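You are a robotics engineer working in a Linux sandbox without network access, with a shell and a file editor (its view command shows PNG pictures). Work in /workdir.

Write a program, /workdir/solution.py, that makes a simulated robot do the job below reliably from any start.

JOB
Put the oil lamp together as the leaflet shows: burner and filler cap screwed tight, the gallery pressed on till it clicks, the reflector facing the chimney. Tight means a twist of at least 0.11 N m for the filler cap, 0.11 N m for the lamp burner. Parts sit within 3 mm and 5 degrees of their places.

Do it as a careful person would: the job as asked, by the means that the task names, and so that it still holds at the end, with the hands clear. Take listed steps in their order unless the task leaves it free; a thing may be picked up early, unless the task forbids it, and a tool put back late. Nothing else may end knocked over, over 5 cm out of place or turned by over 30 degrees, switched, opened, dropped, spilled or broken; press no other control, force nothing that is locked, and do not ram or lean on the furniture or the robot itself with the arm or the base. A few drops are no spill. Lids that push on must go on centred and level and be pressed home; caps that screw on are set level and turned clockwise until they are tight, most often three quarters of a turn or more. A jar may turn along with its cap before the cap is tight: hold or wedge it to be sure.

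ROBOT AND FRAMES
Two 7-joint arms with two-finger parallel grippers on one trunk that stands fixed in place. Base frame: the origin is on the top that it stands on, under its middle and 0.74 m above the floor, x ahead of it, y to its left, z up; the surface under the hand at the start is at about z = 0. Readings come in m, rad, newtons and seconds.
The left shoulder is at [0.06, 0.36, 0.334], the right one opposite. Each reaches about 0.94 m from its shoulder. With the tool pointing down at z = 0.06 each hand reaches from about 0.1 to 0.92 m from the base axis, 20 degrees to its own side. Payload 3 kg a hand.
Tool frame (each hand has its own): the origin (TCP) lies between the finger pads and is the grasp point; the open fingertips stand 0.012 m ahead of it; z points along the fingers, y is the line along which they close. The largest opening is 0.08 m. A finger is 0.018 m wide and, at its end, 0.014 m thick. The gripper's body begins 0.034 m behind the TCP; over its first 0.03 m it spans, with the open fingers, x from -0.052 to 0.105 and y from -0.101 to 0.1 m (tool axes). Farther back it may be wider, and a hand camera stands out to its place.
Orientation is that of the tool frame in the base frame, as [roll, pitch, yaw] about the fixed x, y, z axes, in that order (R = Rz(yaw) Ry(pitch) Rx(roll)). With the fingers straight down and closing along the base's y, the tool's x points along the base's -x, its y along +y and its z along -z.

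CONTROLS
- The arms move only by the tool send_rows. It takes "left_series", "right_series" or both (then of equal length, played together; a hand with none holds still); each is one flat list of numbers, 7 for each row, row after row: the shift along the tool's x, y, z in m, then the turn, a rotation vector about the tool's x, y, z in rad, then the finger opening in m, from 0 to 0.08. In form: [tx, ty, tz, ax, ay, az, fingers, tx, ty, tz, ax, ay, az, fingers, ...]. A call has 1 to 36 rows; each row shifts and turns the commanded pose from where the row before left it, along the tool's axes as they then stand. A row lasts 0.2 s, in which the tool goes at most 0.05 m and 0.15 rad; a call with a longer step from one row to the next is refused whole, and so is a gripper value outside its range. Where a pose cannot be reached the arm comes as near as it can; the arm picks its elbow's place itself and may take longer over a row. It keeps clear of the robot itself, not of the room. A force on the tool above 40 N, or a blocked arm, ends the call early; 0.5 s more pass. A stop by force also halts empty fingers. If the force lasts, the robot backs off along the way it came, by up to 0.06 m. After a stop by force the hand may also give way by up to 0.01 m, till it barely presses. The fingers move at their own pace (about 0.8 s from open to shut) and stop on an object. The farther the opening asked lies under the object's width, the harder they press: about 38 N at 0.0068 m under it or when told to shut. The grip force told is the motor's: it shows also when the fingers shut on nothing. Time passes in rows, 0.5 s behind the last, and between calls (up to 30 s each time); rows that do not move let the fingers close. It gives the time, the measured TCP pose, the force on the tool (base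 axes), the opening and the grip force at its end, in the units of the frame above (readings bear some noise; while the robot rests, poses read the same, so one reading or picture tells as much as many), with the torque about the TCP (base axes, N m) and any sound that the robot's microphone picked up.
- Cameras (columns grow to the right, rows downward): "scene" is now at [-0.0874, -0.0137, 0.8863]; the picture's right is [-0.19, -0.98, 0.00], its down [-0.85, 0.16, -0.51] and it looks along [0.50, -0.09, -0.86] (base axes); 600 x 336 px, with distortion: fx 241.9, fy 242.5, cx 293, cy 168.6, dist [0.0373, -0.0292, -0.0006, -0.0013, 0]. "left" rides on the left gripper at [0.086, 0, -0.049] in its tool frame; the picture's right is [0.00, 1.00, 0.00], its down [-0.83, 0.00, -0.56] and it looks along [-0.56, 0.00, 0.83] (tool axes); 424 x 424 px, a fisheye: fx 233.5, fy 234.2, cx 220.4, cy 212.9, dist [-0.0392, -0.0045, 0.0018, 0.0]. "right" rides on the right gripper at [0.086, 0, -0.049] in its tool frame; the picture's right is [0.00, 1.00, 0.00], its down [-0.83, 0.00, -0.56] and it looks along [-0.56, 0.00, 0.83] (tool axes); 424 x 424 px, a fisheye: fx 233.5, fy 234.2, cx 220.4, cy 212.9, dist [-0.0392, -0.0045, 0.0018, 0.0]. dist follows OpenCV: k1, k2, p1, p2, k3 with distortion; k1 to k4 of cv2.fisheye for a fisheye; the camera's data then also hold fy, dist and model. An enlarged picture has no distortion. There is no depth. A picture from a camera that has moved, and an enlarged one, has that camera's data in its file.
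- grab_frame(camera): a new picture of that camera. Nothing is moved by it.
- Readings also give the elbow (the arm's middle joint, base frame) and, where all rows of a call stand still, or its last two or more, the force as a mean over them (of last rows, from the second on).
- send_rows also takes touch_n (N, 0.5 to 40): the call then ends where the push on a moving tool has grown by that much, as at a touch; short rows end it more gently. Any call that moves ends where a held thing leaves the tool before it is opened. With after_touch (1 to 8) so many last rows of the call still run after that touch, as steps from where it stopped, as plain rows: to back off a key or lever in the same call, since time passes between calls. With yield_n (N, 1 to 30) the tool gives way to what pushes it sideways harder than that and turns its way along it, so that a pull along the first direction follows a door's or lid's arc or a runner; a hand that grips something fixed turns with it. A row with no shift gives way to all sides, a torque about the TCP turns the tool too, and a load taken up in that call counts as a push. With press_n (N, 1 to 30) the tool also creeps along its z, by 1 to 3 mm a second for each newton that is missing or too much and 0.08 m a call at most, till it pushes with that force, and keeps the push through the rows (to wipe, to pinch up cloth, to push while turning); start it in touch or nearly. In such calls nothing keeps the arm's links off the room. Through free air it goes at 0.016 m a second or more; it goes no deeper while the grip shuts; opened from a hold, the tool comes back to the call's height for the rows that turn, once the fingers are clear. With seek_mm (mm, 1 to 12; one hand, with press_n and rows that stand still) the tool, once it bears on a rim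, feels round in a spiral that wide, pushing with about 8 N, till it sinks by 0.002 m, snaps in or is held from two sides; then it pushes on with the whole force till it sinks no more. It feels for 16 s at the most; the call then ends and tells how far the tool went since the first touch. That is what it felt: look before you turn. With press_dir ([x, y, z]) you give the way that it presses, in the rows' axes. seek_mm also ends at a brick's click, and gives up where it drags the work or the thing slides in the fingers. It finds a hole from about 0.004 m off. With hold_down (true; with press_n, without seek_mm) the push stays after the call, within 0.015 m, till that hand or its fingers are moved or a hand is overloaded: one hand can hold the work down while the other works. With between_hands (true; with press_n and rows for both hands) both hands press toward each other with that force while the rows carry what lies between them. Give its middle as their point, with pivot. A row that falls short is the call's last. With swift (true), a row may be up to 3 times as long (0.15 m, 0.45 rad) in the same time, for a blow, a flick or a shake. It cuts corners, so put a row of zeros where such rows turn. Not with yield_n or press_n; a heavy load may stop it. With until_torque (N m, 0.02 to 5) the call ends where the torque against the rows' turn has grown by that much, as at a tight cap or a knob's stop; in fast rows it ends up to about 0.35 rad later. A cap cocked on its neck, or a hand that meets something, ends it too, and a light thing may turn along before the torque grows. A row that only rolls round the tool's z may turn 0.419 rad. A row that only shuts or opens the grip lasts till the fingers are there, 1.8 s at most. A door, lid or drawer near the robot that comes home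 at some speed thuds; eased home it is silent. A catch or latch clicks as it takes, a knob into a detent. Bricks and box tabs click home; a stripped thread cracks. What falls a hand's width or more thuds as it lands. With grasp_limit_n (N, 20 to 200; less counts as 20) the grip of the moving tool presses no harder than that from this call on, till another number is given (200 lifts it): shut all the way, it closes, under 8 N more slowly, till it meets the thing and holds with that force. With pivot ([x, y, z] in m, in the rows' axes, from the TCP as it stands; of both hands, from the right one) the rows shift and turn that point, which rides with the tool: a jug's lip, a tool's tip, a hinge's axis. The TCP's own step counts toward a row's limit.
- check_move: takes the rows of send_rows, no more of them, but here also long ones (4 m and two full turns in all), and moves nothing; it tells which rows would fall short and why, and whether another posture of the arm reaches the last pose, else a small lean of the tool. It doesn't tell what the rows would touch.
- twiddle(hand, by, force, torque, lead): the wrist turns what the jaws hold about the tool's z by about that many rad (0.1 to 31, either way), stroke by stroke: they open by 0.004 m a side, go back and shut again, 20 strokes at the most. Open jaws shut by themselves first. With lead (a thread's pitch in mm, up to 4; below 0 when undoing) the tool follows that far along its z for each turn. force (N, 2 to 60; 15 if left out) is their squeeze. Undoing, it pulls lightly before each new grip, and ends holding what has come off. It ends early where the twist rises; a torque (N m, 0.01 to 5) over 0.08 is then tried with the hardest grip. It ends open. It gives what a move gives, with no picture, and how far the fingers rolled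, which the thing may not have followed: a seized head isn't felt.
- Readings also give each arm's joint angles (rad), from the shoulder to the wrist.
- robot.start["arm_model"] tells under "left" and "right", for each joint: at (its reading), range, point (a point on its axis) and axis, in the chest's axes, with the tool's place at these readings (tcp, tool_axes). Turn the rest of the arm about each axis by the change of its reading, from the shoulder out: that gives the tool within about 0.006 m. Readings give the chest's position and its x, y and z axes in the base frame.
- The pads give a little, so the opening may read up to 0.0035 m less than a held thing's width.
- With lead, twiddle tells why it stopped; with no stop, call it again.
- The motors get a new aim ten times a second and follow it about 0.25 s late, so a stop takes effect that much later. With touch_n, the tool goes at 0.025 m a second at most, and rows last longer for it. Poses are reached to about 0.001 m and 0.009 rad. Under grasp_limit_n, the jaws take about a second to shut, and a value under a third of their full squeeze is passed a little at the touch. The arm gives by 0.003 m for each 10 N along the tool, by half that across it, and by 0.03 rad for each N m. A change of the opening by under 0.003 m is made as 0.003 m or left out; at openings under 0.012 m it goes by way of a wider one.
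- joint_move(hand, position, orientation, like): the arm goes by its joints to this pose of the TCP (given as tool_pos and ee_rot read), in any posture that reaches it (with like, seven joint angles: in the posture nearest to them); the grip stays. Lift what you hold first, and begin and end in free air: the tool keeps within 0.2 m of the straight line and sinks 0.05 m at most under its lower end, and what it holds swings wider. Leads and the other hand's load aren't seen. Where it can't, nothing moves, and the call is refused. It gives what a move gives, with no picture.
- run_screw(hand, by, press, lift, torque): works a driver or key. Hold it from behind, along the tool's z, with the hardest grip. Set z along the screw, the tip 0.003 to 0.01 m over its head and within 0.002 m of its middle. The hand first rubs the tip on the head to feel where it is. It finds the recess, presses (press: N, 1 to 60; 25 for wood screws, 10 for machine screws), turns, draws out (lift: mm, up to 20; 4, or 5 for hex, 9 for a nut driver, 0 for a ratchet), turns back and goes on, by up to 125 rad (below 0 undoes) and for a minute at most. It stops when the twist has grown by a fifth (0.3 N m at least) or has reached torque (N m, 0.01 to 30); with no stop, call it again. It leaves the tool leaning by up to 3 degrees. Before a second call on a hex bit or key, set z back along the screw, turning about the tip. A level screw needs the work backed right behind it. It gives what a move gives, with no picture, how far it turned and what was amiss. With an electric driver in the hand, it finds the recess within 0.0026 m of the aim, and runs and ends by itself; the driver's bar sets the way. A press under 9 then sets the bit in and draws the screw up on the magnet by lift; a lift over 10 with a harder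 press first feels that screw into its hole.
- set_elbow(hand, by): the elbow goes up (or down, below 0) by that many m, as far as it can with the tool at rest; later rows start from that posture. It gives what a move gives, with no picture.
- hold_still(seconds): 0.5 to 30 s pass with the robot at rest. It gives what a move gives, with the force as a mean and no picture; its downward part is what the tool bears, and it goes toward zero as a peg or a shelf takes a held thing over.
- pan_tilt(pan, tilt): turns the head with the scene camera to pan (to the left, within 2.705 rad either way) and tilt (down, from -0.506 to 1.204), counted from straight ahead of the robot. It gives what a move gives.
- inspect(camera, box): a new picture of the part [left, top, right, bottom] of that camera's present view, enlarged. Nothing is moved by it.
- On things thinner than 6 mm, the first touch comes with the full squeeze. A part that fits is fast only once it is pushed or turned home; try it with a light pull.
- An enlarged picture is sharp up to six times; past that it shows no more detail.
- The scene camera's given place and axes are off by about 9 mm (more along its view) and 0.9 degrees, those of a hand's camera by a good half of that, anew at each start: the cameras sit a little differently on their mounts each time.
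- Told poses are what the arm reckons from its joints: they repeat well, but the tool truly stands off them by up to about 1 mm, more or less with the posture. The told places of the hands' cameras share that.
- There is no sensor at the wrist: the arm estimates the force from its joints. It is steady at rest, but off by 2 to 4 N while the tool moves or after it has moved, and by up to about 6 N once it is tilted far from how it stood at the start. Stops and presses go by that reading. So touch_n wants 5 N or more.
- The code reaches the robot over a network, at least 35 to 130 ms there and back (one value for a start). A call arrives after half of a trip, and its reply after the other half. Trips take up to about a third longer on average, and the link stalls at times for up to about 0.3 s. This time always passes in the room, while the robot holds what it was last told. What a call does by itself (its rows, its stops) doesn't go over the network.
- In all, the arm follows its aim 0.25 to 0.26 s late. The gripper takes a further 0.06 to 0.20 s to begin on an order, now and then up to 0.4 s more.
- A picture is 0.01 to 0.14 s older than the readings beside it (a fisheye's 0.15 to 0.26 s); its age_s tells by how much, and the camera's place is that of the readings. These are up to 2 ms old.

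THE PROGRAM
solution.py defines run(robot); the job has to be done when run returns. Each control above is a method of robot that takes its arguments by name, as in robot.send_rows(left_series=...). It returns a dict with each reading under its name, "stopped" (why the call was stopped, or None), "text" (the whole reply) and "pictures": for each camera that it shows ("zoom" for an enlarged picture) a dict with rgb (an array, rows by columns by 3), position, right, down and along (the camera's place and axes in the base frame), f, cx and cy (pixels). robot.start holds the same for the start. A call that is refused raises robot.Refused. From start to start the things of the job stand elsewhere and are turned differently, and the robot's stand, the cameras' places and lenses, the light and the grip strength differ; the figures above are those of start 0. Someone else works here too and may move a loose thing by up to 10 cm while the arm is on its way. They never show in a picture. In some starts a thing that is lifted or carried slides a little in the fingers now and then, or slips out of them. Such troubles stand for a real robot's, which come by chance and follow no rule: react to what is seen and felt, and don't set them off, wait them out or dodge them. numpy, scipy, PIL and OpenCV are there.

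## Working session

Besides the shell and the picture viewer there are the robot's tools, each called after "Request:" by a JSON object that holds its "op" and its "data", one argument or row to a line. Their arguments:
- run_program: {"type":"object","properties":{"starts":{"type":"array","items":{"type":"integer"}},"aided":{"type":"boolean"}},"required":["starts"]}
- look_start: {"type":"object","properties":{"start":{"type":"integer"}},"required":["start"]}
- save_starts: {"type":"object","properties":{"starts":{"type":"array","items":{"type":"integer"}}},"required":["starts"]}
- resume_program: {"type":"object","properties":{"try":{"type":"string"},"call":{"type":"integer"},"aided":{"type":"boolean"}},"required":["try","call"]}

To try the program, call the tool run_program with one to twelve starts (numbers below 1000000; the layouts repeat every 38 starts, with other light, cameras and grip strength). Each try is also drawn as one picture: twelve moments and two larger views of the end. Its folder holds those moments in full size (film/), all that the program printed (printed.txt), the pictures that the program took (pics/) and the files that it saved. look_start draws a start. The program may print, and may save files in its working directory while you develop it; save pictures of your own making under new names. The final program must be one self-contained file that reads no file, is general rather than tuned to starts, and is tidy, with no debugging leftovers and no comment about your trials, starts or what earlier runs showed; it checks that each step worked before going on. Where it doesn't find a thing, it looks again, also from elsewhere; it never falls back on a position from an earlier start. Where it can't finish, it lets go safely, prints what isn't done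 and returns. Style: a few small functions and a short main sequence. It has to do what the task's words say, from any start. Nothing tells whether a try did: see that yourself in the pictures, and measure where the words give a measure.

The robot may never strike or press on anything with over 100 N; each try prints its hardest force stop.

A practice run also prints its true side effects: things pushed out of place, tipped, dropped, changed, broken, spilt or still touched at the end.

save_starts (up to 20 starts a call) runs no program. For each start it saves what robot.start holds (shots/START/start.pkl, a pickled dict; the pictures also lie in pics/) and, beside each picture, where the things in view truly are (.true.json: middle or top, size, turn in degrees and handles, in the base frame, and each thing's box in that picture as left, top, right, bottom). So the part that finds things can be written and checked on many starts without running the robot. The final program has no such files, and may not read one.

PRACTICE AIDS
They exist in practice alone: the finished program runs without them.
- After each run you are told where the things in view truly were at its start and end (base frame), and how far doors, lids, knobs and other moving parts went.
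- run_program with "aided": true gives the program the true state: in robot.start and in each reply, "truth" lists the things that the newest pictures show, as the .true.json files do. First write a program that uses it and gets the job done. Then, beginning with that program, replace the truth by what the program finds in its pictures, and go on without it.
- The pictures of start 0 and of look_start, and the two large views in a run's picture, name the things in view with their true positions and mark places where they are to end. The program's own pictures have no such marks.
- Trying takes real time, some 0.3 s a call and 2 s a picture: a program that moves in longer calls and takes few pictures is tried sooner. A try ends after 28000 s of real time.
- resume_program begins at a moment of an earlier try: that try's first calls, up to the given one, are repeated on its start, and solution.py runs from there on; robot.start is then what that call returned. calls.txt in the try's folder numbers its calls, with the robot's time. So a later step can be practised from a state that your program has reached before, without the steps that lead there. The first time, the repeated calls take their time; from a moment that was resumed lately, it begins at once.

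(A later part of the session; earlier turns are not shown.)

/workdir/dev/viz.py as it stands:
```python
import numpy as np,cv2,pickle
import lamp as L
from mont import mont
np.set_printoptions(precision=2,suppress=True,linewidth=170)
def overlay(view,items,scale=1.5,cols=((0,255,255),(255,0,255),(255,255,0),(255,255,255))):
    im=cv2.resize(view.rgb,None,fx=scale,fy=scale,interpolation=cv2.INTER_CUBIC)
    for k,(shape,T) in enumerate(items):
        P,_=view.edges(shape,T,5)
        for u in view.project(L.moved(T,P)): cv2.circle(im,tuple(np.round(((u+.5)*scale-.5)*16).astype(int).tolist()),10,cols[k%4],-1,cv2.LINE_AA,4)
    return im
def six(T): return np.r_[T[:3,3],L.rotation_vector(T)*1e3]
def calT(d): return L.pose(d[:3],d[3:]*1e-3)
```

```bash
cd /workdir; for s in 207 208; do echo "=== $s"; cut -c1-220 runs/032_start$s/out.txt | grep -v "^  found\|^  held\|^  near\|^  turn\|^  over\|^  in \|^cal" | head -120; done
```

```text
=== 207
  locate ['lamp leaflet', 'oil lamp font', 'slotted block', 'lamp reflector', 'lamp parts rack', 'round wick', 'glass chimney', 'lamp burner', 'chimney gallery', 'filler cap', 'filler sieve', 'flame spreader'] None 2.6
  @ 52
filler sieve left cost 1.52 tilt 0.3 0.3 22 22 [ 0.  0. 60.] [-0.14 -0.08 -0.38  2.92  0.09  0.59  0.19] 116.3
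  loose [293.82 490.51   0.01   0.     0.     0.  ] [-9.5   3.12] 0.57 T[293.0, 489.0, 11.0, 0.0]
  grip 20.0
filler sieve: DROP
  locate ['filler sieve'] [291.29 487.98   0.  ] 134.9
  ! MOVED 74 filler sieve [0.293, 0.489, 0.011] [0.237, 0.433, 0.01] -26.0 -39.0
  loose [246.37 444.04  -0.01   0.     0.     0.  ] [2.03 0.93] 0.46 T[237.0, 433.0, 10.0, -7.0]
  other [0.67 0.67 0.32] 0.62 0.77
filler sieve: there is no clear way to grip it
  locate ['filler sieve'] [230.77 427.44   0.  ] 140.1
  loose [243.79 438.43  -0.01   0.     0.     0.  ] [ 0.79 -3.59] 0.44 T[237.0, 433.0, 10.0, -7.0]
  other [0.67 0.67 0.32] 0.59 0.74
filler sieve: there is no clear way to grip it
  locate ['filler sieve'] [230.84 427.2    0.  ] 156.6
  loose [243.74 441.55  -0.     0.     0.     0.  ] [ 0.21 -0.51] 0.44 T[237.0, 433.0, 10.0, -7.0]
  other [0.67 0.67 0.32] 0.58 0.73
filler sieve: there is no clear way to grip it
  locate ['filler sieve'] [230.85 427.19   0.  ] 169.8
  loose [243.25 437.71  -0.     0.     0.     0.  ] [ 2.25 -1.37] 0.42 T[237.0, 433.0, 10.0, -7.0]
  other [0.67 0.67 0.32] 0.58 0.73
filler sieve: there is no clear way to grip it
  locate ['filler sieve'] [230.84 427.2    0.  ] 182.9
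  loose [243.82 441.52  -0.     0.     0.     0.  ] [ 0.42 -0.55] 0.44 T[237.0, 433.0, 10.0, -7.0]
  other [0.67 0.67 0.32] 0.59 0.74
filler sieve: there is no clear way to grip it
FAILED: filler sieve
filler cap right cost 0.12 tilt 0.0 0.0 22 32 [ 0.  0. 60.] [ 0.83  0.59  0.    1.91 -0.    0.64  0.83] 211.3
  loose [486.11 107.73  -0.14   0.     0.     0.  ] [0.93 4.37] 0.85 T[485.0, 107.0, 13.0, 0.0]
  grip 30.4
filler cap: DROP
  locate ['filler cap', 'filler sieve'] [499.23 107.73   0.  ] 232.8
  ! MOVED 116 filler cap [0.485, 0.107, 0.013] [0.515, 0.107, 0.013] 75.0 75.0
  loose [516.45 107.64  -0.1    0.     0.     0.  ] [ 0.16 -0.35] 0.87 T[515.0, 107.0, 13.0, 0.0]
filler cap right cost 0.47 tilt 0.0 0.0 22 32 [ 0.  0. 60.] [ 0.85  0.65 -0.05  1.8   0.05  0.69  1.03] 253.9
  loose [515.68 107.59  -0.23   0.     0.     0.  ] [-0.76 -0.05] 0.84 T[515.0, 107.0, 13.0, 0.0]
  grip 31.2
  ! 135 271.0 None stopped (right hand): the held thing left the tool; the commanded pose [ 0.8   0.47  0.    1.78 -0.01  0.87  1.07] [519.9 114.8 195.1] [-0.5  2.1  5.6]
  ! LOST 135 271.0 6.8 [520.2  115.55 195.61]
filler cap: it has slipped from the fingers
  locate ['filler cap', 'filler sieve'] [520.69 115.91   0.  ] 271.0
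  loose [490.47  96.64   0.     0.     0.     0.  ] [-1.13 -1.77] 0.44 T[490.0, 93.0, 16.0, -2.0]
  other [ 0.64 -0.77  0.  ] 0.52 0.67
filler cap left cost 0.65 tilt 0.26 1.8 10 32 [ 0.  0. 60.] [ 0.75  0.35 -0.18  2.51  0.    0.04 -0.29] 285.3
  loose [ 483.89  103.45   15.46  697.24 1455.97 -697.24] [0.4  0.72] 0.81 T[490.0, 93.0, 16.0, -2.0]
  grip 31.0
  put [ 517.15 -241.99   15.46] [0.99 0.15 0.  ] 0.49
filler cap right cost 1.61 tilt 0.62 0.95 22 32 [ 0.  0. 60.] [0.22 0.6  0.01 1.88 0.04 1.28 0.05] 352.6
    route 501 [0, np.int32(34), np.int32(14), np.int32(1)] 8.5 [50.  7.]
  loose [ 519.13 -245.28   15.52 -114.85 1567.74  114.85] [-0.06 -3.55] 0.79 T[532.0, -244.0, 16.0, -3.0]
  grip 30.4
  ! 180 372.6 None stopped in row 3 (right hand): the held thing left the tool; the comma [0.21 0.59 0.01 1.88 0.04 1.28 0.05] [ 544.5 -241.8   77.4] [-1.9  1.6 -2.1]
filler cap: it has slipped from the fingers
  locate ['filler cap', 'filler sieve'] [ 518.75 -244.88    0.  ] 372.6
  ! MOVED 183 filler cap [0.532, -0.244, 0.016] [0.54, -0.246, 0.016] -82.0 -79.0
  loose [ 544.83 -254.09    0.      0.      0.      0.  ] [ 0.78 -3.02] 0.55 T[540.0, -246.0, 16.0, -6.0]
filler cap right cost 0.12 tilt 0.0 0.0 22 32 [ 0.  0. 60.] [ 0.28  0.32 -0.06  2.41  0.04  0.42  0.45] 378.1
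  loose [ 542.35 -244.51    0.01    0.      0.      0.  ] [-2.48  9.57] 0.4 T[540.0, -246.0, 16.0, -6.0]
  other [0.98 0.21 0.  ] 0.65 0.8
filler cap right cost 0.3 tilt 0.0 1.57 10 32 [ 0.  0. 60.] [ 0.29  0.33 -0.06  2.38  0.04  0.43 -0.01] 385.8
  loose [ 528.21 -247.72   15.29 -159.4  1564.91  159.4 ] [0.2  0.35] 0.78 T[540.0, -246.0, 16.0, -6.0]
  grip 30.8
  put [ 519.14 -472.85   15.29] [ 0.84 -0.55  0.  ] 0.11
filler cap right cost 1.63 tilt 0.77 0.8 22 32 [ 0.  0. 60.] [-0.35  0.68  0.02  1.76  0.17  1.45  0.17] 431.1
  loose [ 512.12 -481.34   15.4   444.01 1524.81 -444.01] [ -0.11 -10.95] 0.84 T[523.0, -489.0, 16.0, -5.0]
  grip 31.2
    route 95 [0, np.int32(28), np.int32(33), np.int32(9), np.int32(1)] 9.9 [17. 23.]
  wide ([-0.4, -1.8, -1.2], 0.79) ([-0.2, -1.7, -16.5], 0.8) 268
  @ 238
  wide ([-0.4, -0.2, 14.9], 0.83) ([-0.3, -0.1, 17.5], 0.84) 151
  down [-0.58 -0.61  6.31]
  @ 248
  arc right 1.5 [ 1.38  0.02 -0.    2.66  0.    0.46 -0.05] 479.2
    route 109 [0, np.int32(4), np.int32(36), np.int32(33), np.int32(1)] 11.7 [17.  5.]
  wide ([-0.1, 2.2, -8.7], 0.83) ([-0.2, 1.9, -14.8], 0.83) 190
  fitted [ -0.35  -0.03   5.42   5.63 -12.38  -0.  ] 0.87 T[140.0, 53.0, 85.0, 72.0]
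  wide ([-1.2, 0.3, -2.6], 0.79) ([-1.3, 0.0, -7.1], 0.78) 183
  fitted [ 0.17  0.02  5.5   4.63 -2.25  0.  ] 0.77 T[140.0, 53.0, 85.0, 72.0]
  wide ([-0.6, 0.5, -1.3], 0.78) ([-0.6, 0.5, -2.1], 0.78) 183
  fitted [ 0.17  0.04  4.99  4.71 -4.23 -0.  ] 0.78 T[140.0, 53.0, 84.0, 71.0]
  wide ([-0.6, 0.1, -2.5], 0.77) ([-0.7, -0.1, -7.1], 0.78) 183
  fitted [ 0.12  0.07  4.42  3.17 -5.14 -0.  ] 0.82 T[140.0, 53.0, 84.0, 71.0]
  wide ([-0.5, 0.4, -1.1], 0.78) ([-0.5, 0.3, -2.1], 0.78) 183
  fitted [ 0.09  0.19  4.08  3.42 -3.59 -0.  ] 0.79 T[140.0, 53.0, 83.0, 70.0]
  wide ([-0.8, 0.3, -1.4], 0.78) ([-0.9, 0.2, -3.2], 0.77) 182
  fitted [ 0.13  0.11  3.56  3.83 -3.55  0.  ] 0.79 T[139.0, 53.0, 83.0, 70.0]
  wide ([-0.3, 0.5, -1.7], 0.79) ([-0.4, 0.4, -2.9], 0.79) 184
  fitted [ 0.06  0.14  3.03  4.1  -7.02  0.  ] 0.82 T[139.0, 53.0, 82.0, 69.0]
  wide ([-0.6, 0.4, -0.7], 0.78) ([-0.7, 0.4, -0.9], 0.77) 186
  fitted [ 0.04  0.18  3.    4.3  -6.94 -0.  ] 0.8 T[139.0, 53.0, 82.0, 69.0]
  twiddle 314 571.6 None
  wide ([-0.7, 0.5, -0.9], 0.78) ([-0.7, 0.6, -0.2], 0.78) 185
  fitted [ 0.19  0.1   2.71  2.78 -6.85 -0.  ] 0.82 T[139.0, 53.0, 82.0, 69.0]
  wide ([-0.7, 0.7, -0.9], 0.78) ([-0.7, 0.8, -0.3], 0.78) 184
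  fitted [ 0.13  0.07  2.28  3.81 -5.07  0.  ] 0.81 T[139.0, 53.0, 81.0, 68.0]
  wide ([-0.3, 0.5, -2.5], 0.79) ([-0.3, 0.5, -4.4], 0.79) 187
  fitted [ 0.11  0.06  1.61  4.78 -6.03 -0.  ] 0.81 T[139.0, 53.0, 81.0, 68.0]
  wide ([-0.7, 0.8, -1.1], 0.8) ([-0.8, 0.8, -0.8], 0.8) 185
  fitted [ 0.06  0.14  1.29  2.84 -5.91  0.  ] 0.82 T[139.0, 53.0, 80.0, 67.0]
  wide ([-0.7, 0.4, -2.2], 0.78) ([-0.7, 0.2, -5.6], 0.78) 190
  fitted [ 0.07  0.22  0.91  2.23 -6.19 -0.  ] 0.83 T[139.0, 52.0, 80.0, 67.0]
  twiddle 352 622.0 None
  wide ([-0.6, 0.8, -1.0], 0.8) ([-0.6, 0.9, -0.0], 0.79) 187
  fitted [ 0.07  0.18  0.57  1.23 -4.68  0.  ] 0.8 T[139.0, 52.0, 80.0, 67.0]
  twiddle 358 634.5 None
  wide ([-0.6, 0.4, -0.3], 0.78) ([-0.6, 0.5, 0.1], 0.78) 193
  fitted [-0.01  0.2   0.1   2.75 -6.3  -0.  ] 0.83 T[139.0, 52.0, 79.0, 66.0]
  ! 364 654.9 None the twist at the wrist rose to the torque asked for [ 0.86  0.18  0.47  2.65 -0.26  0.33  0.46] [139.7  52.3  87.7] [-0.8  0.9 -0.6]
  twiddle 364 654.9 the twist at the wrist rose to the torque asked for
  wide ([-0.8, 0.5, -0.9], 0.8) ([-0.8, 0.6, -0.4], 0.8) 186
  fitted [ 0.15  0.17  0.03  1.46 -6.32 -0.  ] 0.82 T[139.0, 52.0, 79.0, 66.0]
  @ 369
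wick right cost 0.19 tilt 0.6 0.6 22 19 [ 0.  0. 82.] [ 0.96  1.06  0.35  0.98  0.33  1.06 -1.58] 660.1
  loose [  305.96   410.7      3.87    -0.69     5.18 -1775.24] [-0.64  1.17] 0.84 T[306.0, 410.0, 45.0, 4.0]
  grip 18.6
  wide ([1.8, 0.1, 16.3], 0.79) ([1.9, 0.1, 20.2], 0.8) 333
  @ 394
  seek 399 [-0.95  0.09  1.6 ] [-0.9  0.2 -0.7] 
  wide ([0.0, -0.1, -1.8], 0.74) ([0.0, -0.1, -2.2], 0.74) 346
=== 208
  locate ['lamp leaflet', 'oil lamp font', 'slotted block', 'lamp reflector', 'lamp parts rack', 'round wick', 'glass chimney', 'lamp burner', 'chimney gallery', 'filler cap', 'filler sieve', 'flame spreader'] None 1.9
  @ 49
filler sieve right cost 2.2 tilt 0.3 0.3 22 22 [ 0.  0. 60.] [ 0.56  0.94  0.82  1.77 -0.81  0.56 -3.36] 81.2
  ! MOVED 59 lamp burner [0.263, 0.208, 0.022] [0.274, 0.274, 0.022] -126.0 -125.0
  loose [230.1  315.27   0.03   0.     0.     0.  ] [7.5  2.32] 0.76 T[229.0, 314.0, 11.0, 0.0]
  grip 20.4
filler sieve: DROP
  locate ['filler sieve'] [225.93 325.33   0.  ] 111.3
  ! MOVED 74 filler sieve [0.229, 0.314, 0.011] [0.221, 0.338, 0.01] 166.0 -172.0
  loose [223.19 339.13  -0.     0.     0.     0.  ] [-0.23 -7.77] 0.48 T[221.0, 338.0, 10.0, -8.0]
  other [-0.36  0.88  0.32] 0.6 0.75
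filler sieve left cost 8.17 tilt 0.55 1.8 10 22 [ 0.  0. 60.] [ 0.72  0.41 -0.05  2.7   2.68 -0.57 -3.2 ] 126.1
  REFUSED left [ 0.72  0.41 -0.05  2.7   2.68 -0.57 -3.2 ] [218.59 345.36  78.9 ]
  REFUSED left [ 0.72  0.41 -0.05  2.7   2.68 -0.57 -3.2 ] [218.59 345.36  78.9 ]
  REFUSED left [ 0.72  0.41 -0.05  2.7   2.68 -0.57 -3.2 ] [218.59 345.36  78.9 ]
  REFUSED left [ 0.72  0.41 -0.05  2.7   2.68 -0.57 -3.2 ] [218.59 345.36  78.9 ]
filler sieve: the arm does not get there
filler sieve left cost 16.17 tilt 0.55 1.8 10 22 [ 0.  0. 60.] [ 0.72  0.41 -0.05  2.7   2.68 -0.57 -3.2 ] 145.2
  REFUSED left [ 0.72  0.41 -0.05  2.7   2.68 -0.57 -3.2 ] [218.59 345.36  78.9 ]
filler sieve: the arm does not get there
filler sieve left cost 24.17 tilt 0.55 1.8 10 22 [ 0.  0. 60.] [ 0.72  0.41 -0.05  2.7   2.68 -0.57 -3.2 ] 148.5
  REFUSED left [ 0.72  0.41 -0.05  2.7   2.68 -0.57 -3.2 ] [218.59 345.36  78.9 ]
filler sieve: the arm does not get there
filler sieve left cost 32.17 tilt 0.55 1.8 10 22 [ 0.  0. 60.] [ 0.72  0.41 -0.05  2.7   2.68 -0.57 -3.2 ] 152.0
  REFUSED left [ 0.72  0.41 -0.05  2.7   2.68 -0.57 -3.2 ] [218.59 345.36  78.9 ]
filler sieve: the arm does not get there
filler sieve left cost 40.17 tilt 0.55 1.8 10 22 [ 0.  0. 60.] [ 0.72  0.41 -0.05  2.7   2.68 -0.57 -3.2 ] 155.5
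  REFUSED left [ 0.72  0.41 -0.05  2.7   2.68 -0.57 -3.2 ] [218.59 345.36  78.9 ]
filler sieve: the arm does not get there
FAILED: filler sieve
filler cap left cost 0.15 tilt 0.0 0.0 22 32 [ 0.  0. 60.] [ 0.41  0.25 -0.06  2.53  0.04  0.37  0.31] 159.1
  loose [494.47 206.9   -0.2    0.     0.     0.  ] [ 0.53 -1.24] 0.84 T[494.0, 205.0, 13.0, 0.0]
  grip 30.9
  wide ([-0.9, 0.6, 6.7], 0.82) ([-0.9, 0.7, 7.9], 0.82) 308
  @ 119
  seek 124 [-0.16 -0.88  4.04] [-0.8 -0.6  0.7] it sank and bears ag
  wide ([0.3, 0.2, -2.0], 0.82) ([0.3, 0.2, -2.0], 0.82) 355
  down [-0.22 -1.55  5.1 ]
  @ 130
  arc left 4.2 [ 0.85  0.24  0.    2.33 -0.    0.57  1.37] 204.0
  wide ([-1.1, -0.2, -3.0], 0.82) ([-1.1, -0.3, -4.4], 0.82) 213
  fitted [ -0.18   0.54   5.26 -17.05   7.11   0.  ] 0.85 T[403.0, -32.0, 85.0, 72.0]
  wide ([-0.3, 0.4, -2.4], 0.83) ([-0.3, 0.4, -2.7], 0.83) 219
  fitted [-0.07  0.28  4.87 -9.35  1.27  0.  ] 0.77 T[403.0, -32.0, 84.0, 71.0]
  wide ([-0.1, 0.2, -0.2], 0.84) ([-0.1, 0.2, -0.1], 0.84) 222
  fitted [ -0.06   0.24   3.59 -10.38   1.94  -0.  ] 0.76 T[403.0, -32.0, 82.0, 69.0]
  wide ([-0.4, -0.1, -0.2], 0.83) ([-0.4, -0.1, -0.4], 0.83) 218
  fitted [ 0.02  0.09  2.38 -9.79  0.45 -0.  ] 0.76 T[403.0, -32.0, 81.0, 68.0]
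  wide ([-0.2, 0.1, -0.8], 0.83) ([-0.2, 0.1, -1.0], 0.83) 214
  fitted [ 0.06  0.13  1.05 -8.82 -0.61  0.  ] 0.78 T[403.0, -32.0, 80.0, 67.0]
  wide ([-0.2, 0.0, 0.9], 0.84) ([-0.2, 0.0, 1.0], 0.84) 221
  fitted [  0.05   0.37   0.49 -10.55  -0.01  -0.  ] 0.79 T[403.0, -32.0, 79.0, 66.0]
  twiddle 177 286.8 None
  wide ([-0.4, -0.1, -1.1], 0.83) ([-0.4, -0.1, -1.4], 0.83) 219
  fitted [ 0.1   0.14  0.48 -9.27 -0.6   0.  ] 0.79 T[403.0, -32.0, 79.0, 66.0]
  ! 183 305.3 None the twist at the wrist rose to the torque asked for [ 0.73  0.35  0.11  2.33 -0.08  0.47  1.13] [402.7 -31.6  90.1] [-0.9 -1.1  0. ]
  twiddle 183 305.3 the twist at the wrist rose to the torque asked for
  wide ([-0.1, 0.1, 2.0], 0.84) ([-0.2, 0.2, 2.7], 0.84) 215
  fitted [  0.11   0.3    0.2  -10.69  -0.65   0.  ] 0.8 T[403.0, -31.0, 79.0, 66.0]
  @ 188
wick left cost 0.87 tilt 0.0 0.0 22 19 [ 0.  0. 82.] [-0.08 -0.28 -0.    2.9   0.    0.52 -0.54] 310.6
  loose [  404.04   388.64     4.      -4.37     1.37 -1629.33] [0.02 2.67] 0.82 T[404.0, 387.0, 45.0, 4.0]
  grip 18.7
  wide ([0.5, -0.9, 3.6], 0.76) ([0.5, -0.9, 7.9], 0.75) 279
  @ 213
  wide ([0.4, -0.3, 7.0], 0.82) ([0.4, -0.4, 9.0], 0.82) 283
  down [-0.53 -0.24 -0.74]
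  @ 223
  wide ([-0.4, -0.2, 2.2], 0.8) ([-0.4, -0.3, 3.0], 0.8) 280
  fitted [-0.25 -0.1  -0.32  0.81 -3.37 -0.  ] 0.88 T[369.0, 15.0, 71.0, 30.0]
  @ 226
burner right cost 0.06 tilt 0.0 0.0 22 32 [ 0.  0. 60.] [ 1.17  0.5   0.06  2.01 -0.05  0.63  0.08] 361.9
  loose [260.89 233.25  -0.03   0.     0.     0.  ] [-3.06 23.94] 0.16 T[274.0, 274.0, 22.0, 0.0]
  other [0. 0. 1.] 0.16 0.25
burner: it is not where it was seen
  locate ['lamp burner'] [263.95 209.31  -0.  ] 373.3
  loose [274.84 274.28  -0.04   0.     0.     0.  ] [-0.2  -0.27] 0.83 T[274.0, 274.0, 22.0, 0.0]
burner right cost 0.91 tilt 0.0 0.0 22 32 [ 0.  0. 60.] [ 1.04  0.68  0.23  1.72 -0.21  0.76 -3.08] 413.2
  loose [275.52 273.8   -0.08   0.     0.     0.  ] [ 0.68 -0.48] 0.78 T[274.0, 274.0, 22.0, 0.0]
  grip 30.9
burner: DROP
  locate ['lamp burner'] [275.67 274.38   0.  ] 437.3
  ! MOVED 274 lamp burner [0.274, 0.274, 0.022] [0.264, 0.314, 0.023] -125.0 -166.0
  loose [  269.87   293.66    22.71 -1387.39  1083.17  1387.39] [0.13 0.46] 0.81 T[264.0, 314.0, 23.0, -9.0]
  impossible left 4.69 [ 0.04 -0.59 -0.81] [ 0.  0. 60.] [-1.08  0.44  0.31  2.8  -2.34 -0.48 -2.86]
burner left cost 3.57 tilt 0.35 1.25 22 32 [ 0.  0. 60.] [-0.53  0.22  0.06  2.83 -2.39 -0.4   0.63] 452.8
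  loose [  269.71   293.36    22.39 -1386.56  1083.81  1386.56] [0.32 0.23] 0.85 T[264.0, 314.0, 23.0, -9.0]
  grip 31.3
  REFUSED left [ 0.08 -0.63 -0.32  2.88 -1.31  0.56 -0.13] [444.89 458.63 296.27]
  REFUSED left [-0.17 -0.21 -0.19  2.86 -1.82  0.07  0.22] [416.62 409.68 166.21]
  wide ([0.1, -1.3, 0.1], 0.41) ([-0.1, -1.7, -2.4], 0.4) 109
burner: the lamp is not where it was seen
  locate ['oil lamp font'] [369.33  16.31   0.  ] 496.4
  wide ([0.1, -1.0, 0.1], 0.39) ([-0.3, -1.3, -1.8], 0.39) 105
burner: the lamp is not where it was seen
  locate ['oil lamp font'] [369.92  15.17  -0.  ] 533.2
  wide ([-0.2, -1.4, 0.4], 0.38) ([-1.1, -1.9, -2.1], 0.39) 104
burner: the lamp is not where it was seen
  locate ['oil lamp font'] [370.03  14.98  -0.  ] 571.4
  wide ([-0.1, -1.2, 0.1], 0.38) ([-0.5, -1.6, -1.6], 0.4) 104
burner: the lamp is not where it was seen
FAILED: burner
  put [523.93 458.86  22.39] [0.28 0.96 0.  ] 0.34
  locate ['oil lamp font'] [369.85  15.25  -0.  ] 624.4
flame spreader right cost 0.38 tilt 0.0 0.0 22 18 [ 0.  0. 60.] [ 1.08  0.79  0.12  1.54 -0.11  0.82 -1.77] 644.3
  loose [329.2  291.85  -0.09   0.     0.     0.  ] [-0.09 -1.27] 0.86 T[329.0, 292.0, 14.0, 0.0]
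  grip 17.0
  wide ([0.3, -1.4, -6.8], 0.81) ([0.3, -1.5, -9.5], 0.82) 281
  @ 407
  wide ([-0.1, 0.7, 1.6], 0.78) ([-0.1, 0.7, 2.3], 0.78) 263
  down [ 0.15  0.17 -0.22]
  @ 417
  wide ([0.5, 0.2, -2.3], 0.79) ([0.5, 0.2, -3.4], 0.79) 248
  fitted [ 0.23  0.11  0.06  4.24 15.31 -0.  ] 0.91 T[370.0, 15.0, 112.0, 98.0]
  @ 420
reflector right cost 0.39 tilt 0.9 0.9 22 4.4 [ 0.  0. 60.] [-0.14  0.17  0.18  2.24  0.88  1.24 -2.4 ] 686.1
  block 0.86 T[518.0, -176.0, 18.0, 0.0]
  loose [  516.68  -175.3      3.95    10.76   -10.93 -1235.35] [-2.74 -7.11] 0.75 T[515.0, -177.0, 97.0, 4.0]
  grip 4.1
  wide ([-0.7, -0.7, -6.5], 0.82) ([-0.7, -0.7, -8.8], 0.81) 300
```

```bash
cd /workdir/dev; python3 show.py /workdir/runs/032_start208 | tr ' ' '\n' | grep -n "wide" | tail -12 | tr '\n' ' '; for s in 211 213 215; do echo; echo "=== $s"; cut -c1-200 ../runs/032_start$s/out.txt | grep -v "^  found\|^  held\|^  near\|^  turn\|^  over\|^  in \|^cal\|^  fitted\|twiddle\|^  @\|^  wide.*0\.[6-9].*0\.[6-9][0-9]*) [0-9]*$\|^  route\|^  down\|^  arc" | head -100; done
```

```text
62:61:wide/lamp@219 65:64:wide/lamp@225 76:75:wide/lamp@303 79:78:wide/lamp@323 82:81:wide/lamp@343 85:84:wide/lamp@363 89:88:wide/lamp@405 92:91:wide/lamp@413 95:94:wide/lamp@419 100:99:wide/lamp@442 103:102:wide/lamp@450 106:105:wide/lamp@456 
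=== 211
  locate ['lamp leaflet', 'oil lamp font', 'slotted block', 'lamp reflector', 'lamp parts rack', 'round wick', 'glass chimney', 'lamp burner', 'chimney gallery', 'filler cap', 'filler sieve', 'flame s
    route 268 [0, np.int32(1)] 4.5 [50.  9.]
    route 105 [0, np.int32(49), np.int32(1)] 9.7 [ 8. 50.]
filler sieve left cost 0.04 tilt 0.0 0.0 22 22 [ 0.  0. 60.] [ 0.81  0.4   0.05  2.25 -0.04  0.49 -0.8 ] 97.4
  loose [408.7  -56.49  -0.13   0.     0.     0.  ] [-0.54 -1.64] 0.78 T[408.0, -56.0, 11.0, 0.0]
  grip 20.5
filler sieve: DROP
  locate ['lamp leaflet', 'filler sieve'] [409.98 -46.77   0.  ] 118.6
  ! MOVED 71 filler sieve [0.408, -0.056, 0.011] [0.405, -0.08, 0.01] -150.0 -174.0
  loose [409.21 -79.68  -0.01   0.     0.     0.  ] [-5.04  2.67] 0.39 T[405.0, -80.0, 10.0, -8.0]
  other [-0.13 -0.94  0.32] 0.54 0.69
  impossible left 1.96 [ 0.02  0.15 -0.99] [ 0.  0. 60.] [ 0.97  0.51 -0.03  2.05 -0.14  0.69 -0.65]
  impossible left 1.42 [-0.1   0.16 -0.98] [ 0.  0. 60.] [ 0.9   0.53  0.02  1.99 -0.05  0.81 -0.8 ]
  impossible left 1.48 [ 0.02  0.15 -0.99] [ 0.  0. 60.] [ 0.97  0.5  -0.03  2.06 -0.14  0.69 -0.65]
  impossible left 2.05 [ 0.14  0.13 -0.98] [ 0.  0. 60.] [ 1.08  0.49 -0.13  2.12 -0.23  0.59 -0.49]
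filler sieve right cost 2.64 tilt 0.15 1.1 22 22 [ 0.  0. 60.] [ 0.81  0.22 -0.09  2.64  0.6   0.21  1.85] 150.7
  loose [  408.15   -70.66     6.    1037.77   922.95 -1442.11] [0.16 1.23] 0.51 T[405.0, -80.0, 10.0, -8.0]
  other [-0.11 -0.94  0.32] 0.51 0.58
  grip 20.5
filler sieve: there is no clear route
filler sieve: there is no clear route
filler sieve: there is no clear route
filler sieve: there is no clear route
filler sieve: there is no clear route
FAILED: filler sieve
  put [526.13  -9.71   6.  ] [0.35 0.88 0.32] 0.28
  ! 109 228.2 None stopped (right hand): the force on the tool passed its limit at 40 N ( [ 0.73  0.55 -0.05  1.87 -0.07  0.88 -0.46] [539.4  16.8 114.4] [-0.5 -0.3 -1.3]
filler cap left cost 0.05 tilt 0.0 0.0 22 32 [ 0.  0. 60.] [ 0.06  0.34 -0.06  2.37  0.04  0.43 -0.56] 235.4
  ! MOVED 121 lamp leaflet [0.64, 0.088, 0.133] [0.674, 0.075, 0.133] -108.0 -103.0
  loose [566.44 358.91   0.     0.     0.     0.  ] [-0.9  -3.67] 0.83 T[565.0, 359.0, 13.0, 0.0]
  grip 31.0
    route 76 [0, np.int32(42), np.int32(1)] 9.3 [9. 9.]
  ! 230 429.7 None the twist at the wrist rose to the torque asked for [ 1.12  0.37  0.35  2.33 -0.27  0.48  1.08] [ 100.2 -155.7   89.8] [ 0.7 -0.3  0.4]
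wick left cost 2.5 tilt 0.0 0.0 22 19 [ 0.  0. 82.] [-1.94  0.89  1.86  2.89 -1.11  0.98 -1.29] 434.9
  REFUSED left [-1.94  0.89  1.86  2.89 -1.11  0.98 -1.29] [370.   310.73 162.03]
  REFUSED left [-1.94  0.89  1.86  2.89 -1.11  0.98 -1.29] [370.   310.73 162.03]
  loose [  371.73   311.54     4.05     6.86     3.29 -1543.23] [-0.76  1.75] 0.87 T[370.0, 312.0, 45.0, 4.0]
  grip 18.7
burner left cost 3.38 tilt 0.0 0.0 22 32 [ 0.  0. 60.] [-0.44  0.3   1.21  2.67  2.45 -0.45 -0.7 ] 489.2
  loose [279.68 217.29  -0.37   0.     0.     0.  ] [-0.05  0.31] 0.81 T[279.0, 218.0, 22.0, 0.0]
  grip 31.7
burner: DROP
  locate ['lamp leaflet', 'lamp burner', 'filler sieve'] [271.07 202.38   0.  ] 515.7
  loose [219.36 114.22  -0.03   0.     0.     0.  ] [ 0.64 -1.58] 0.51 T[279.0, 218.0, 22.0, 0.0]
  other [0. 0. 1.] 0.51 0.41
burner left cost 0.62 tilt 0.3 0.3 22 32 [ 0.  0. 60.] [ 0.86 -0.09  0.15  2.86 -0.    0.67 -0.04] 527.1
  loose [225.81 111.29  -0.07   0.     0.     0.  ] [ 6.45 -2.92] 0.44 T[279.0, 218.0, 22.0, 0.0]
  other [0. 0. 1.] 0.44 0.37
  grip 45.4
burner: the fingers missed it
burner left cost 0.73 tilt 0.3 0.3 22 32 [ 0.  0. 60.] [ 0.86 -0.07  0.12  2.84  0.04  0.67 -3.12] 586.8
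  loose [221.13 118.19  -0.13   0.     0.     0.  ] [-4.67  6.89] 0.42 T[279.0, 218.0, 22.0, 0.0]
  other [0. 0. 1.] 0.42 0.48
  grip 45.4
burner: the fingers missed it
burner right cost 0.13 tilt 0.6 0.6 22 32 [ 0.  0. 60.] [1.11 0.55 0.11 1.88 0.04 1.31 0.15] 631.8
  ! MOVED 340 lamp burner [0.279, 0.218, 0.022] [0.222, 0.118, 0.022] -151.0 93.0
  loose [223.6  116.46  -0.15   0.     0.     0.  ] [ 2.47 -1.73] 0.4 T[222.0, 118.0, 22.0, 0.0]
  other [0. 0. 1.] 0.4 0.37
burner: it is not where it was seen
  locate ['lamp leaflet', 'lamp burner', 'filler sieve'] [221.13 118.19  -0.  ] 640.4
  loose [216.72 118.08   0.01   0.     0.     0.  ] [-0.34  0.04] 0.52 T[222.0, 118.0, 22.0, 0.0]
  other [0. 0. 1.] 0.52 0.4
burner right cost 0.15 tilt 0.6 0.6 22 32 [ 0.  0. 60.] [1.11 0.54 0.12 1.89 0.04 1.3  0.16] 709.2
  loose [225.57 117.64   0.     0.     0.     0.  ] [ 8.85 -0.44] 0.36 T[222.0, 118.0, 22.0, 0.0]
  other [0. 0. 1.] 0.36 0.35
  grip 53.9
burner: the fingers missed it
burner right cost 0.35 tilt 0.3 0.3 22 32 [ 0.  0. 60.] [ 1.58  0.3  -0.28  2.37 -0.44  0.53 -1.17] 743.5
  loose [215.61 115.93  -0.03   0.     0.     0.  ] [-1.11 -2.15] 0.44 T[222.0, 118.0, 22.0, 0.0]
  other [0. 0. 1.] 0.44 0.37
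  grip 44.2
burner: the fingers missed it
FAILED: burner
flame spreader left cost 3.27 tilt 0.0 0.0 22 18 [ 0.  0. 60.] [ 1.01  0.    0.    2.91 -0.    0.23  0.75] 795.3
  loose [241.08  72.93  -0.16   0.     0.     0.  ] [0.13 0.06] 0.86 T[241.0, 74.0, 14.0, 0.0]
  grip 40.5
flame spreader: the fingers missed it
flame spreader left cost 3.5 tilt 0.0 0.0 22 18 [ 0.  0. 60.] [ 1.01  0.    0.    2.91  0.    0.23 -2.4 ] 809.8
  loose [240.95  72.45  -0.29   0.     0.     0.  ] [-0.14 -0.47] 0.85 T[241.0, 74.0, 14.0, 0.0]
  grip 40.3
flame spreader: the fingers missed it
flame spreader right cost 0.49 tilt 0.3 0.3 22 18 [ 0.  0. 60.] [0.57 0.29 0.56 2.54 0.47 0.29 1.44] 839.5
  loose [241.26  72.9   -0.31   0.     0.     0.  ] [0.32 0.44] 0.82 T[241.0, 74.0, 14.0, 0.0]
  grip 17.0
reflector right cost 0.55 tilt 0.75 0.75 22 4.4 [ 0.  0. 60.] [ 0.89  0.06 -0.41  2.31 -0.56  1.34 -0.59] 878.3
  block 0.86 T[472.0, -286.0, 18.0, 0.0]
  loose [  471.65  -286.58     3.89     4.52   -10.13 -1804.21] [-0.42 -2.67] 0.58 T[469.0, -285.0, 97.0, 4.0]
  grip 4.0

=== 213
  locate ['lamp leaflet', 'oil lamp font', 'slotted block', 'lamp reflector', 'lamp parts rack', 'round wick', 'glass chimney', 'lamp burner', 'chimney gallery', 'filler cap', 'filler sieve', 'flame s
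filler sieve left cost 1.88 tilt 0.6 0.6 22 22 [ 0.  0. 60.] [1.32 0.34 0.1  2.3  0.04 1.1  0.09] 104.3
  loose [112.9  -35.69  -0.15   0.     0.     0.  ] [ 7.59 -2.09] 0.77 T[112.0, -36.0, 11.0, 0.0]
  grip 20.3
filler sieve: DROP
  locate ['filler sieve'] [112.83 -35.46   0.  ] 124.4
    route 111 [0, np.int32(84), np.int32(1)] 5.9 [8. 7.]
  ! MOVED 72 filler sieve [0.112, -0.036, 0.011] [0.067, -0.001, 0.011] -62.0 166.0
  locate ['filler sieve'] None 131.1
    route 68 [0, np.int32(1)] 2.9 [ 8. 50.]
filler sieve right cost 2.75 tilt 0.8 0.8 22 22 [ 0.  0. 60.] [0.96 1.23 0.08 0.73 0.   1.98 0.1 ] 169.4
  loose [358.78 181.79  -0.     0.     0.     0.  ] [-26.56  13.05] 0.15 T[67.0, -1.0, 11.0, 0.0]
  other [0.37 0.93 0.  ] 0.2 0.35
filler sieve: it is not where it was seen
  locate ['filler sieve'] [385.34 168.75  -0.  ] 175.6
  locate ['filler sieve'] None 200.1
  locate ['filler sieve'] [130.   0.   0.] 209.0
  locate ['filler sieve'] [330.   0.   0.] 227.6
  locate ['filler sieve'] [530.   0.   0.] 230.6
  locate ['filler sieve'] [130. 240.   0.] 234.4
  locate ['filler sieve'] [330. 240.   0.] 239.4
  locate ['filler sieve'] [530. 240.   0.] 242.7
  loose [  561.67    19.53    10.76  1068.88  1292.65 -1068.88] [-0.    1.74] 0.37 T[67.0, -1.0, 11.0, 0.0]
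  other [ 0.19 -0.98  0.  ] 0.37 0.42
  locate ['filler sieve'] [ 130. -240.    0.] 245.9
  locate ['filler sieve'] [ 330. -240.    0.] 263.9
  locate ['filler sieve'] [ 530. -240.    0.] 267.1
  locate ['filler sieve'] [130. 480.   0.] 270.5
  locate ['filler sieve'] [330. 480.   0.] 281.8
  locate ['filler sieve'] [530. 480.   0.] 285.1
  locate ['filler sieve'] [ 130. -480.    0.] 288.3
  locate ['filler sieve'] [ 330. -480.    0.] 301.0
  locate ['filler sieve'] [ 530. -480.    0.] 304.4
  locate ['filler sieve'] [385.34 168.75  -0.  ] 308.4
  locate ['filler sieve'] None 320.4
  locate ['filler sieve'] [130.   0.   0.] 327.9
  locate ['filler sieve'] [330.   0.   0.] 345.8
  locate ['filler sieve'] [530.   0.   0.] 349.3
  locate ['filler sieve'] [130. 240.   0.] 352.3
  locate ['filler sieve'] [330. 240.   0.] 357.9
  locate ['filler sieve'] [530. 240.   0.] 361.2
  locate ['filler sieve'] [ 130. -240.    0.] 364.6
  locate ['filler sieve'] [ 330. -240.    0.] 376.4
  locate ['filler sieve'] [ 530. -240.    0.] 379.7
  locate ['filler sieve'] [130. 480.   0.] 383.7
  loose [  321.15   521.94    10.75  1210.86  1208.13 -1210.86] [  0.   -22.06] 0.57 T[67.0, -1.0, 11.0, 0.0]
filler sieve left cost 4.55 tilt 0.77 0.8 22 22 [ 0.  0. 60.] [ 1.6   0.98 -0.93  2.96  1.21  0.19 -2.11] 395.4
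    route 161 [0, np.int32(26), np.int32(6), np.int32(1)] 8.8 [26. 22.]
  loose [  348.38   518.4     10.75  1210.17  1208.57 -1210.17] [-0.   27.23] 0.2 T[67.0, -1.0, 11.0, 0.0]
  other [-0. -1.  0.] 0.2 0.26
  grip 0.0
filler sieve: the fingers missed it
  impossible left 8.55 [ 0.    0.7  -0.72] [ 0.  0. 60.] [ 1.6   0.98 -0.93  2.96  1.21  0.19 -2.11]
filler sieve left cost 8.55 tilt 0.77 0.8 22 22 [ 0.  0. 60.] [ 1.6   0.98 -0.93  2.96  1.21  0.19 -2.11] 436.6
  loose [  349.65   516.43    10.75  1234.11  1192.99 -1234.11] [-0.   28.51] 0.19 T[67.0, -1.0, 11.0, 0.0]
  other [-0.03 -1.    0.  ] 0.19 0.25
filler sieve: it is not where it was seen
  locate ['filler sieve'] [321.15 521.94   0.  ] 440.8
    route 72 [0, np.int32(25), np.int32(65), np.int32(1)] 12.8 [23. 50.]
  ! 261 457.1 None stopped (left hand): the force on the tool passed its limit at 45 N (t [ 1.36  0.81 -0.95  2.88  0.28  0.53 -1.61] [279.  472.6  30.2] [ 6.9 -3.4 10.6]
  locate ['filler sieve'] None 457.1
    route 111 [0, np.int32(3), np.int32(74), np.int32(1)] 22.6 [-14.  50.]
  locate ['filler sieve'] [130.   0.   0.] 474.0
  locate ['filler sieve'] [330.   0.   0.] 494.3
  locate ['filler sieve'] [530.   0.   0.] 497.9
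  locate ['filler sieve'] [130. 240.   0.] 500.9
  locate ['filler sieve'] [330. 240.   0.] 506.6
  locate ['filler sieve'] [530. 240.   0.] 510.3
  loose [ 559.3    17.24   10.75  911.31 1371.56 -911.31] [-0.   -1.48] 0.37 T[67.0, -1.0, 11.0, 0.0]
  other [ 0.39 -0.92  0.  ] 0.37 0.42
  locate ['filler sieve'] [ 130. -240.    0.] 514.0
  locate ['filler sieve'] [ 330. -240.    0.] 531.5
  locate ['filler sieve'] [ 530. -240.    0.] 534.8
  locate ['filler sieve'] [130. 480.   0.] 538.0
  locate ['filler sieve'] [330. 480.   0.] 548.3
  locate ['filler sieve'] [530. 480.   0.] 552.4
  locate ['filler sieve'] [ 130. -480.    0.] 557.7
  locate ['filler sieve'] [ 330. -480.    0.] 569.9
  locate ['filler sieve'] [ 530. -480.    0.] 573.1
  locate ['filler sieve'] [321.15 521.94   0.  ] 576.4
  locate ['filler sieve'] None 587.1
  locate ['filler sieve'] [130.   0.   0.] 594.8
  locate ['filler sieve'] [330.   0.   0.] 609.6
  locate ['filler sieve'] [530.   0.   0.] 612.5
  locate ['filler sieve'] [130. 240.   0.] 615.6
  locate ['filler sieve'] [330. 240.   0.] 620.5
  loose [ 555.91   10.21   10.75 -963.49 1347.08  963.49] [0.   0.71] 0.51 T[67.0, -1.0, 11.0, 0.0]
  other [0.32 0.95 0.  ] 0.51 0.51
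filler sieve left cost 1.02 tilt 0.39 1.57 10 22.0 [ 0.  0. 60.] [ 0.9   0.54 -0.27  2.26  0.08 -0.01  0.29] 623.7
  loose [  568.08     8.61    10.77 -1042.35  1307.    1042.35] [ -0.02 -12.03] 0.37 T[67.0, -1.0, 11.0, 0.0]
  other [0.22 0.97 0.  ] 0.37 0.38
  grip 32.0
filler sieve: the fingers missed it
filler sieve right cost 1.14 tilt 0.39 1.57 10 22.0 [ 0.  0. 60.] [ 1.22  0.65 -0.53  2.06 -0.13  0.34  1.26] 651.1
  loose [  557.79    10.32    10.72 -1059.82  1297.61  1059.82] [ 0.03 -1.75] 0.43 T[67.0, -1.0, 11.0, 0.0]
  other [0.2  0.98 0.  ] 0.43 0.43
  grip 32.1
filler sieve: the fingers missed it
FAILED: filler sieve
filler cap right cost 0.09 tilt 0.0 0.0 22 32 [ 0.  0. 60.] [ 0.86  0.93  0.06  1.3  -0.06  0.92 -1.03] 687.9

=== 215
  locate ['lamp leaflet', 'oil lamp font', 'slotted block', 'lamp reflector', 'lamp parts rack', 'round wick', 'glass chimney', 'lamp burner', 'chimney gallery', 'filler cap', 'filler sieve', 'flame s
filler sieve left cost 0.6 tilt 0.0 0.0 22 22 [ 0.  0. 60.] [ 0.83  0.3  -0.    2.42  0.    0.42  0.31] 98.1
  loose [390.21  -1.92  -0.15   0.     0.     0.  ] [-0.33  1.85] 0.78 T[389.0, -2.0, 11.0, 0.0]
  grip 20.5
filler sieve: DROP
  locate ['filler sieve'] [402.32  -8.91   0.  ] 117.9
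  loose [450.76 -34.46  -0.     0.     0.     0.  ] [ 0.79 -0.41] 0.75 T[389.0, -2.0, 11.0, 0.0]
filler sieve left cost 1.37 tilt 0.8 0.8 22 22 [43. 18. 45.] [0.29 0.77 0.28 1.71 0.45 1.24 0.67] 124.9
  loose [423.15 -63.34   0.     0.     0.     0.  ] [-27.62 -28.88] 0.05 T[389.0, -2.0, 11.0, 0.0]
  other [0. 0. 1.] 0.05 0.12
  grip 0.0
filler sieve: the fingers missed it
filler sieve right cost 1.27 tilt 0.8 0.8 22 22 [43. 18. 45.] [0.59 0.87 0.02 1.42 0.14 1.63 0.17] 188.3
    route 75 [0, np.int32(72), np.int32(4), np.int32(1)] 4.7 [50. 23.]
  loose [424.53 -61.58  -0.     0.     0.     0.  ] [-26.24 -27.12] 0.03 T[389.0, -2.0, 11.0, 0.0]
  other [-0.05 -0.95  0.32] 0.06 0.21
filler sieve: it is not where it was seen
  locate ['filler sieve'] [450.76 -34.46  -0.  ] 198.1
  loose [529.58 -63.92  -0.     0.     0.     0.  ] [ 0.14 -0.12] 0.82 T[389.0, -2.0, 11.0, 0.0]
filler sieve left cost 3.01 tilt 0.0 0.0 22 22 [ 0.  0. 60.] [ 0.73  0.6  -0.    1.89  0.    0.65  0.34] 226.2
  loose [522.   -61.03  -0.02   0.     0.     0.  ] [-7.58  2.89] 0.37 T[389.0, -2.0, 11.0, 0.0]
  other [0. 0. 1.] 0.37 0.36
  grip 13.4
filler sieve: the fingers missed it
filler sieve right cost 1.58 tilt 0.0 0.0 22 22 [ 0.  0. 60.] [ 0.62  0.43 -0.05  2.2   0.05  0.51  0.92] 269.4
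  loose [522.68 -61.65  -0.02   0.     0.     0.  ] [-6.9   2.27] 0.39 T[389.0, -2.0, 11.0, 0.0]
  other [0. 0. 1.] 0.39 0.39
filler sieve: it is not where it was seen
  locate ['filler sieve'] [529.58 -63.92  -0.  ] 276.7
  loose [534.48 -65.6   -0.     0.     0.     0.  ] [ 2.5  -0.81] 0.72 T[389.0, -2.0, 11.0, 0.0]
filler sieve right cost 0.87 tilt 0.0 0.0 22 22 [ 0.  0. 60.] [ 0.61  0.44 -0.05  2.19  0.05  0.52  0.92] 298.3
  loose [523.01 -61.92  -0.03   0.     0.     0.  ] [-11.47   3.68] 0.42 T[389.0, -2.0, 11.0, 0.0]
  other [0. 0. 1.] 0.42 0.35
  grip 13.6
filler sieve: the fingers missed it
FAILED: filler sieve
filler cap right cost 0.23 tilt 0.3 0.3 22 32 [ 0.  0. 60.] [ 0.91  0.49  0.5   2.26  0.13  0.32 -1.26] 332.9
  loose [116.27 199.54  -0.03   0.     0.     0.  ] [-2.66 -3.08] 0.83 T[117.0, 200.0, 13.0, 0.0]
  grip 31.0
  ! 255 507.2 None the twist at the wrist rose to the torque asked for [ 0.66  0.32  0.51  2.44 -0.37  0.45 -0.22] [229.8 -92.9  90.2] [ 1.  -0.8 -0.6]
wick left cost 0.06 tilt 0.0 0.0 22 19 [ 0.  0. 82.] [ 0.37 -0.02  0.02  2.61  0.    0.56 -0.55] 512.4
  loose [  461.5    195.54     4.02    -0.32     5.96 -1465.16] [-1.93 -2.17] 0.85 T[461.0, 195.0, 45.0, 4.0]
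  grip 19.1
  ! 273 527.3 None stopped in row 4 (left hand): the held thing left the tool; the comman [ 0.37 -0.03  0.02  2.61  0.01  0.56 -0.56] [460.9 196.  162.4] [ 3.1 -0.7 -1.5]
  ! LOST 273 527.3 8.4 [461.65 195.83 162.1 ]
wick: it has slipped from the fingers
  locate ['round wick'] [461.11 195.72   0.  ] 527.3
  loose [  462.76   195.44     4.13     9.89     1.42 -1465.15] [-0.01  0.48] 0.88 T[461.0, 195.0, 45.0, 4.0]
wick left cost 0.1 tilt 0.01 0.0 22 19 [ 0.  0. 82.] [ 0.06 -0.03  0.33  2.61 -0.    0.55 -0.55] 531.3
  loose [  461.57   195.26     4.11    -0.29     3.26 -1465.17] [ 0.06 -1.2 ] 0.86 T[461.0, 195.0, 45.0, 4.0]
  grip 18.7
  seek 305 [0.43 2.02 0.25] [ 0.9 -1.   0.7] 
burner right cost 0.05 tilt 0.0 0.0 22 32 [ 0.  0. 60.] [ 1.01  0.39  0.06  2.2  -0.05  0.55 -0.73] 585.9
  loose [322.81 127.76  -0.35   0.     0.     0.  ] [-1.01 -0.78] 0.77 T[323.0, 128.0, 22.0, 0.0]
  grip 31.2
burner: DROP
  locate ['lamp burner'] [322.38 129.36   0.  ] 604.9
  loose [ 280.69  286.53   22.67  928.78 1363.55 -928.78] [ 0.16 -0.18] 0.81 T[323.0, 128.0, 22.0, 0.0]
burner left cost 0.66 tilt 0.77 0.8 22 32 [ 0.  0. 60.] [ 0.62  0.14  0.04  2.69 -0.43  1.05 -0.17] 617.9
  loose [ 280.5   286.58   22.28  923.39 1366.04 -923.39] [ 0.39 -0.16] 0.76 T[323.0, 128.0, 22.0, 0.0]
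  grip 31.5
  REFUSED left [ 0.62 -0.07  0.31  2.07  0.55  1.74 -2.45] [212.25 -39.57 372.96]
  ! 443 788.5 None the twist at the wrist rose to the torque asked for [ 0.77  0.13  0.41  2.64 -0.14  0.38  1.3 ] [209.2 -39.1 104.9] [ 2.  -0.8 -1.1]
flame spreader left cost 0.11 tilt 0.0 0.0 22 18 [ 0.  0. 60.] [ 0.72  0.18  0.    2.63  0.    0.33 -1.11] 794.4
  loose [381.39  76.65  -0.18   0.     0.     0.  ] [ 0.81 -0.06] 0.87 T[380.0, 77.0, 14.0, 0.0]
  grip 16.9
gallery left cost 1.26 tilt 0.3 0.3 22 58 [ 0.  0. 60.] [ 1.36  0.47  0.    2.3  -0.24  0.07 -2.85] 833.4
  loose [ 165.72 -207.23    0.07    0.      0.      0.  ] [ 3.45 -0.07] 0.67 T[165.0, -207.0, 13.0, 0.0]
  grip 57.4
gallery: DROP
  locate ['chimney gallery'] [ 165.72 -207.23    0.  ] 855.2
  loose [ 164.95 -207.25   -0.06    0.      0.      0.  ] [ 0.12 -0.86] 0.71 T[165.0, -207.0, 13.0, 0.0]
gallery left cost 1.3 tilt 0.3 0.3 22 58 [ 0.  0. 60.] [ 1.35  0.47  0.01  2.3  -0.24  0.07 -2.86] 881.3
    route 160 [0, np.int32(97), np.int32(2), np.int32(1)] 11.9 [50. 23.]
  loose [ 164.59 -207.24    0.03    0.      0.      0.  ] [-0.36  0.01] 0.66 T[165.0, -207.0, 13.0, 0.0]
  grip 57.6
  seek 542 [ 0.49 -0.81  1.4 ] [ 2.1 -1.6  1.4] it sank and bears ag
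  ! 549 935.9 snap None [ 1.23  0.21 -0.    2.43 -0.04  0.8  -0.08] [209.  -39.6 106. ] [-1.4  8.9 27.7]
  press -0.0006937519296741357 [-1.4  8.9 27.7] snap
chimney left cost 0.02 tilt 0.0 0.0 22 42 [ 0.  0. 60.] [ 0.79  0.3   0.11  2.04 -0.05  0.8  -0.64] 944.9
  loose [ 431.35 -100.5    -0.14    0.      0.      0.  ] [0.91 1.71] 0.64 T[430.0, -100.0, 75.0, 0.0]
  grip 41.6
chimney: DROP
  locate ['glass chimney'] [ 431.35 -100.5     0.  ] 964.3
  loose [ 430.4  -100.82    0.07    0.      0.      0.  ] [-0.38 -0.09] 0.5 T[430.0, -100.0, 75.0, 0.0]
  other [0. 0. 1.] 0.5 0.29
chimney left cost 0.02 tilt 0.0 0.0 22 42 [ 0.  0. 60.] [ 0.78  0.29  0.12  2.05 -0.05  0.8  -0.65] 1010.5
  loose [ 431.74 -100.65   -0.05    0.      0.      0.  ] [1.34 0.17] 0.66 T[430.0, -100.0, 75.0, 0.0]
  grip 41.8
  seek 613 [ 0.5  -0.09 -0.34] [ 1.6 -1.8  1.3] it sank and bears ag
  wide ([0.2, -0.7, 1.8], 0.54) ([0.3, -0.8, 4.4], 0.54) 325
  wide ([-0.6, -0.5, 1.7], 0.52) ([-0.6, -0.5, 12.5], 0.53) 286
reflector right cost 0.68 tilt 0.9 0.9 22 4.4 [ 0.  0. 60.] [ 0.28 -0.11  0.37  2.53 -0.29  1.56 -3.42] 1065.4
  block 0.85 T[306.0, -274.0, 18.0, 0.0]
  loose [  306.43  -274.8      3.98     8.58   -12.42 -2062.59] [-1.45  1.39] 0.66 T[304.0, -273.0, 97.0, 4.0]
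  grip 4.0
reflector: DROP
  locate ['lamp reflector'] [ 306.43 -274.8     0.  ] 1084.0
  locate ['lamp reflector'] None 1087.7
  locate ['lamp reflector'] [130.   0.   0.] 1097.4
```

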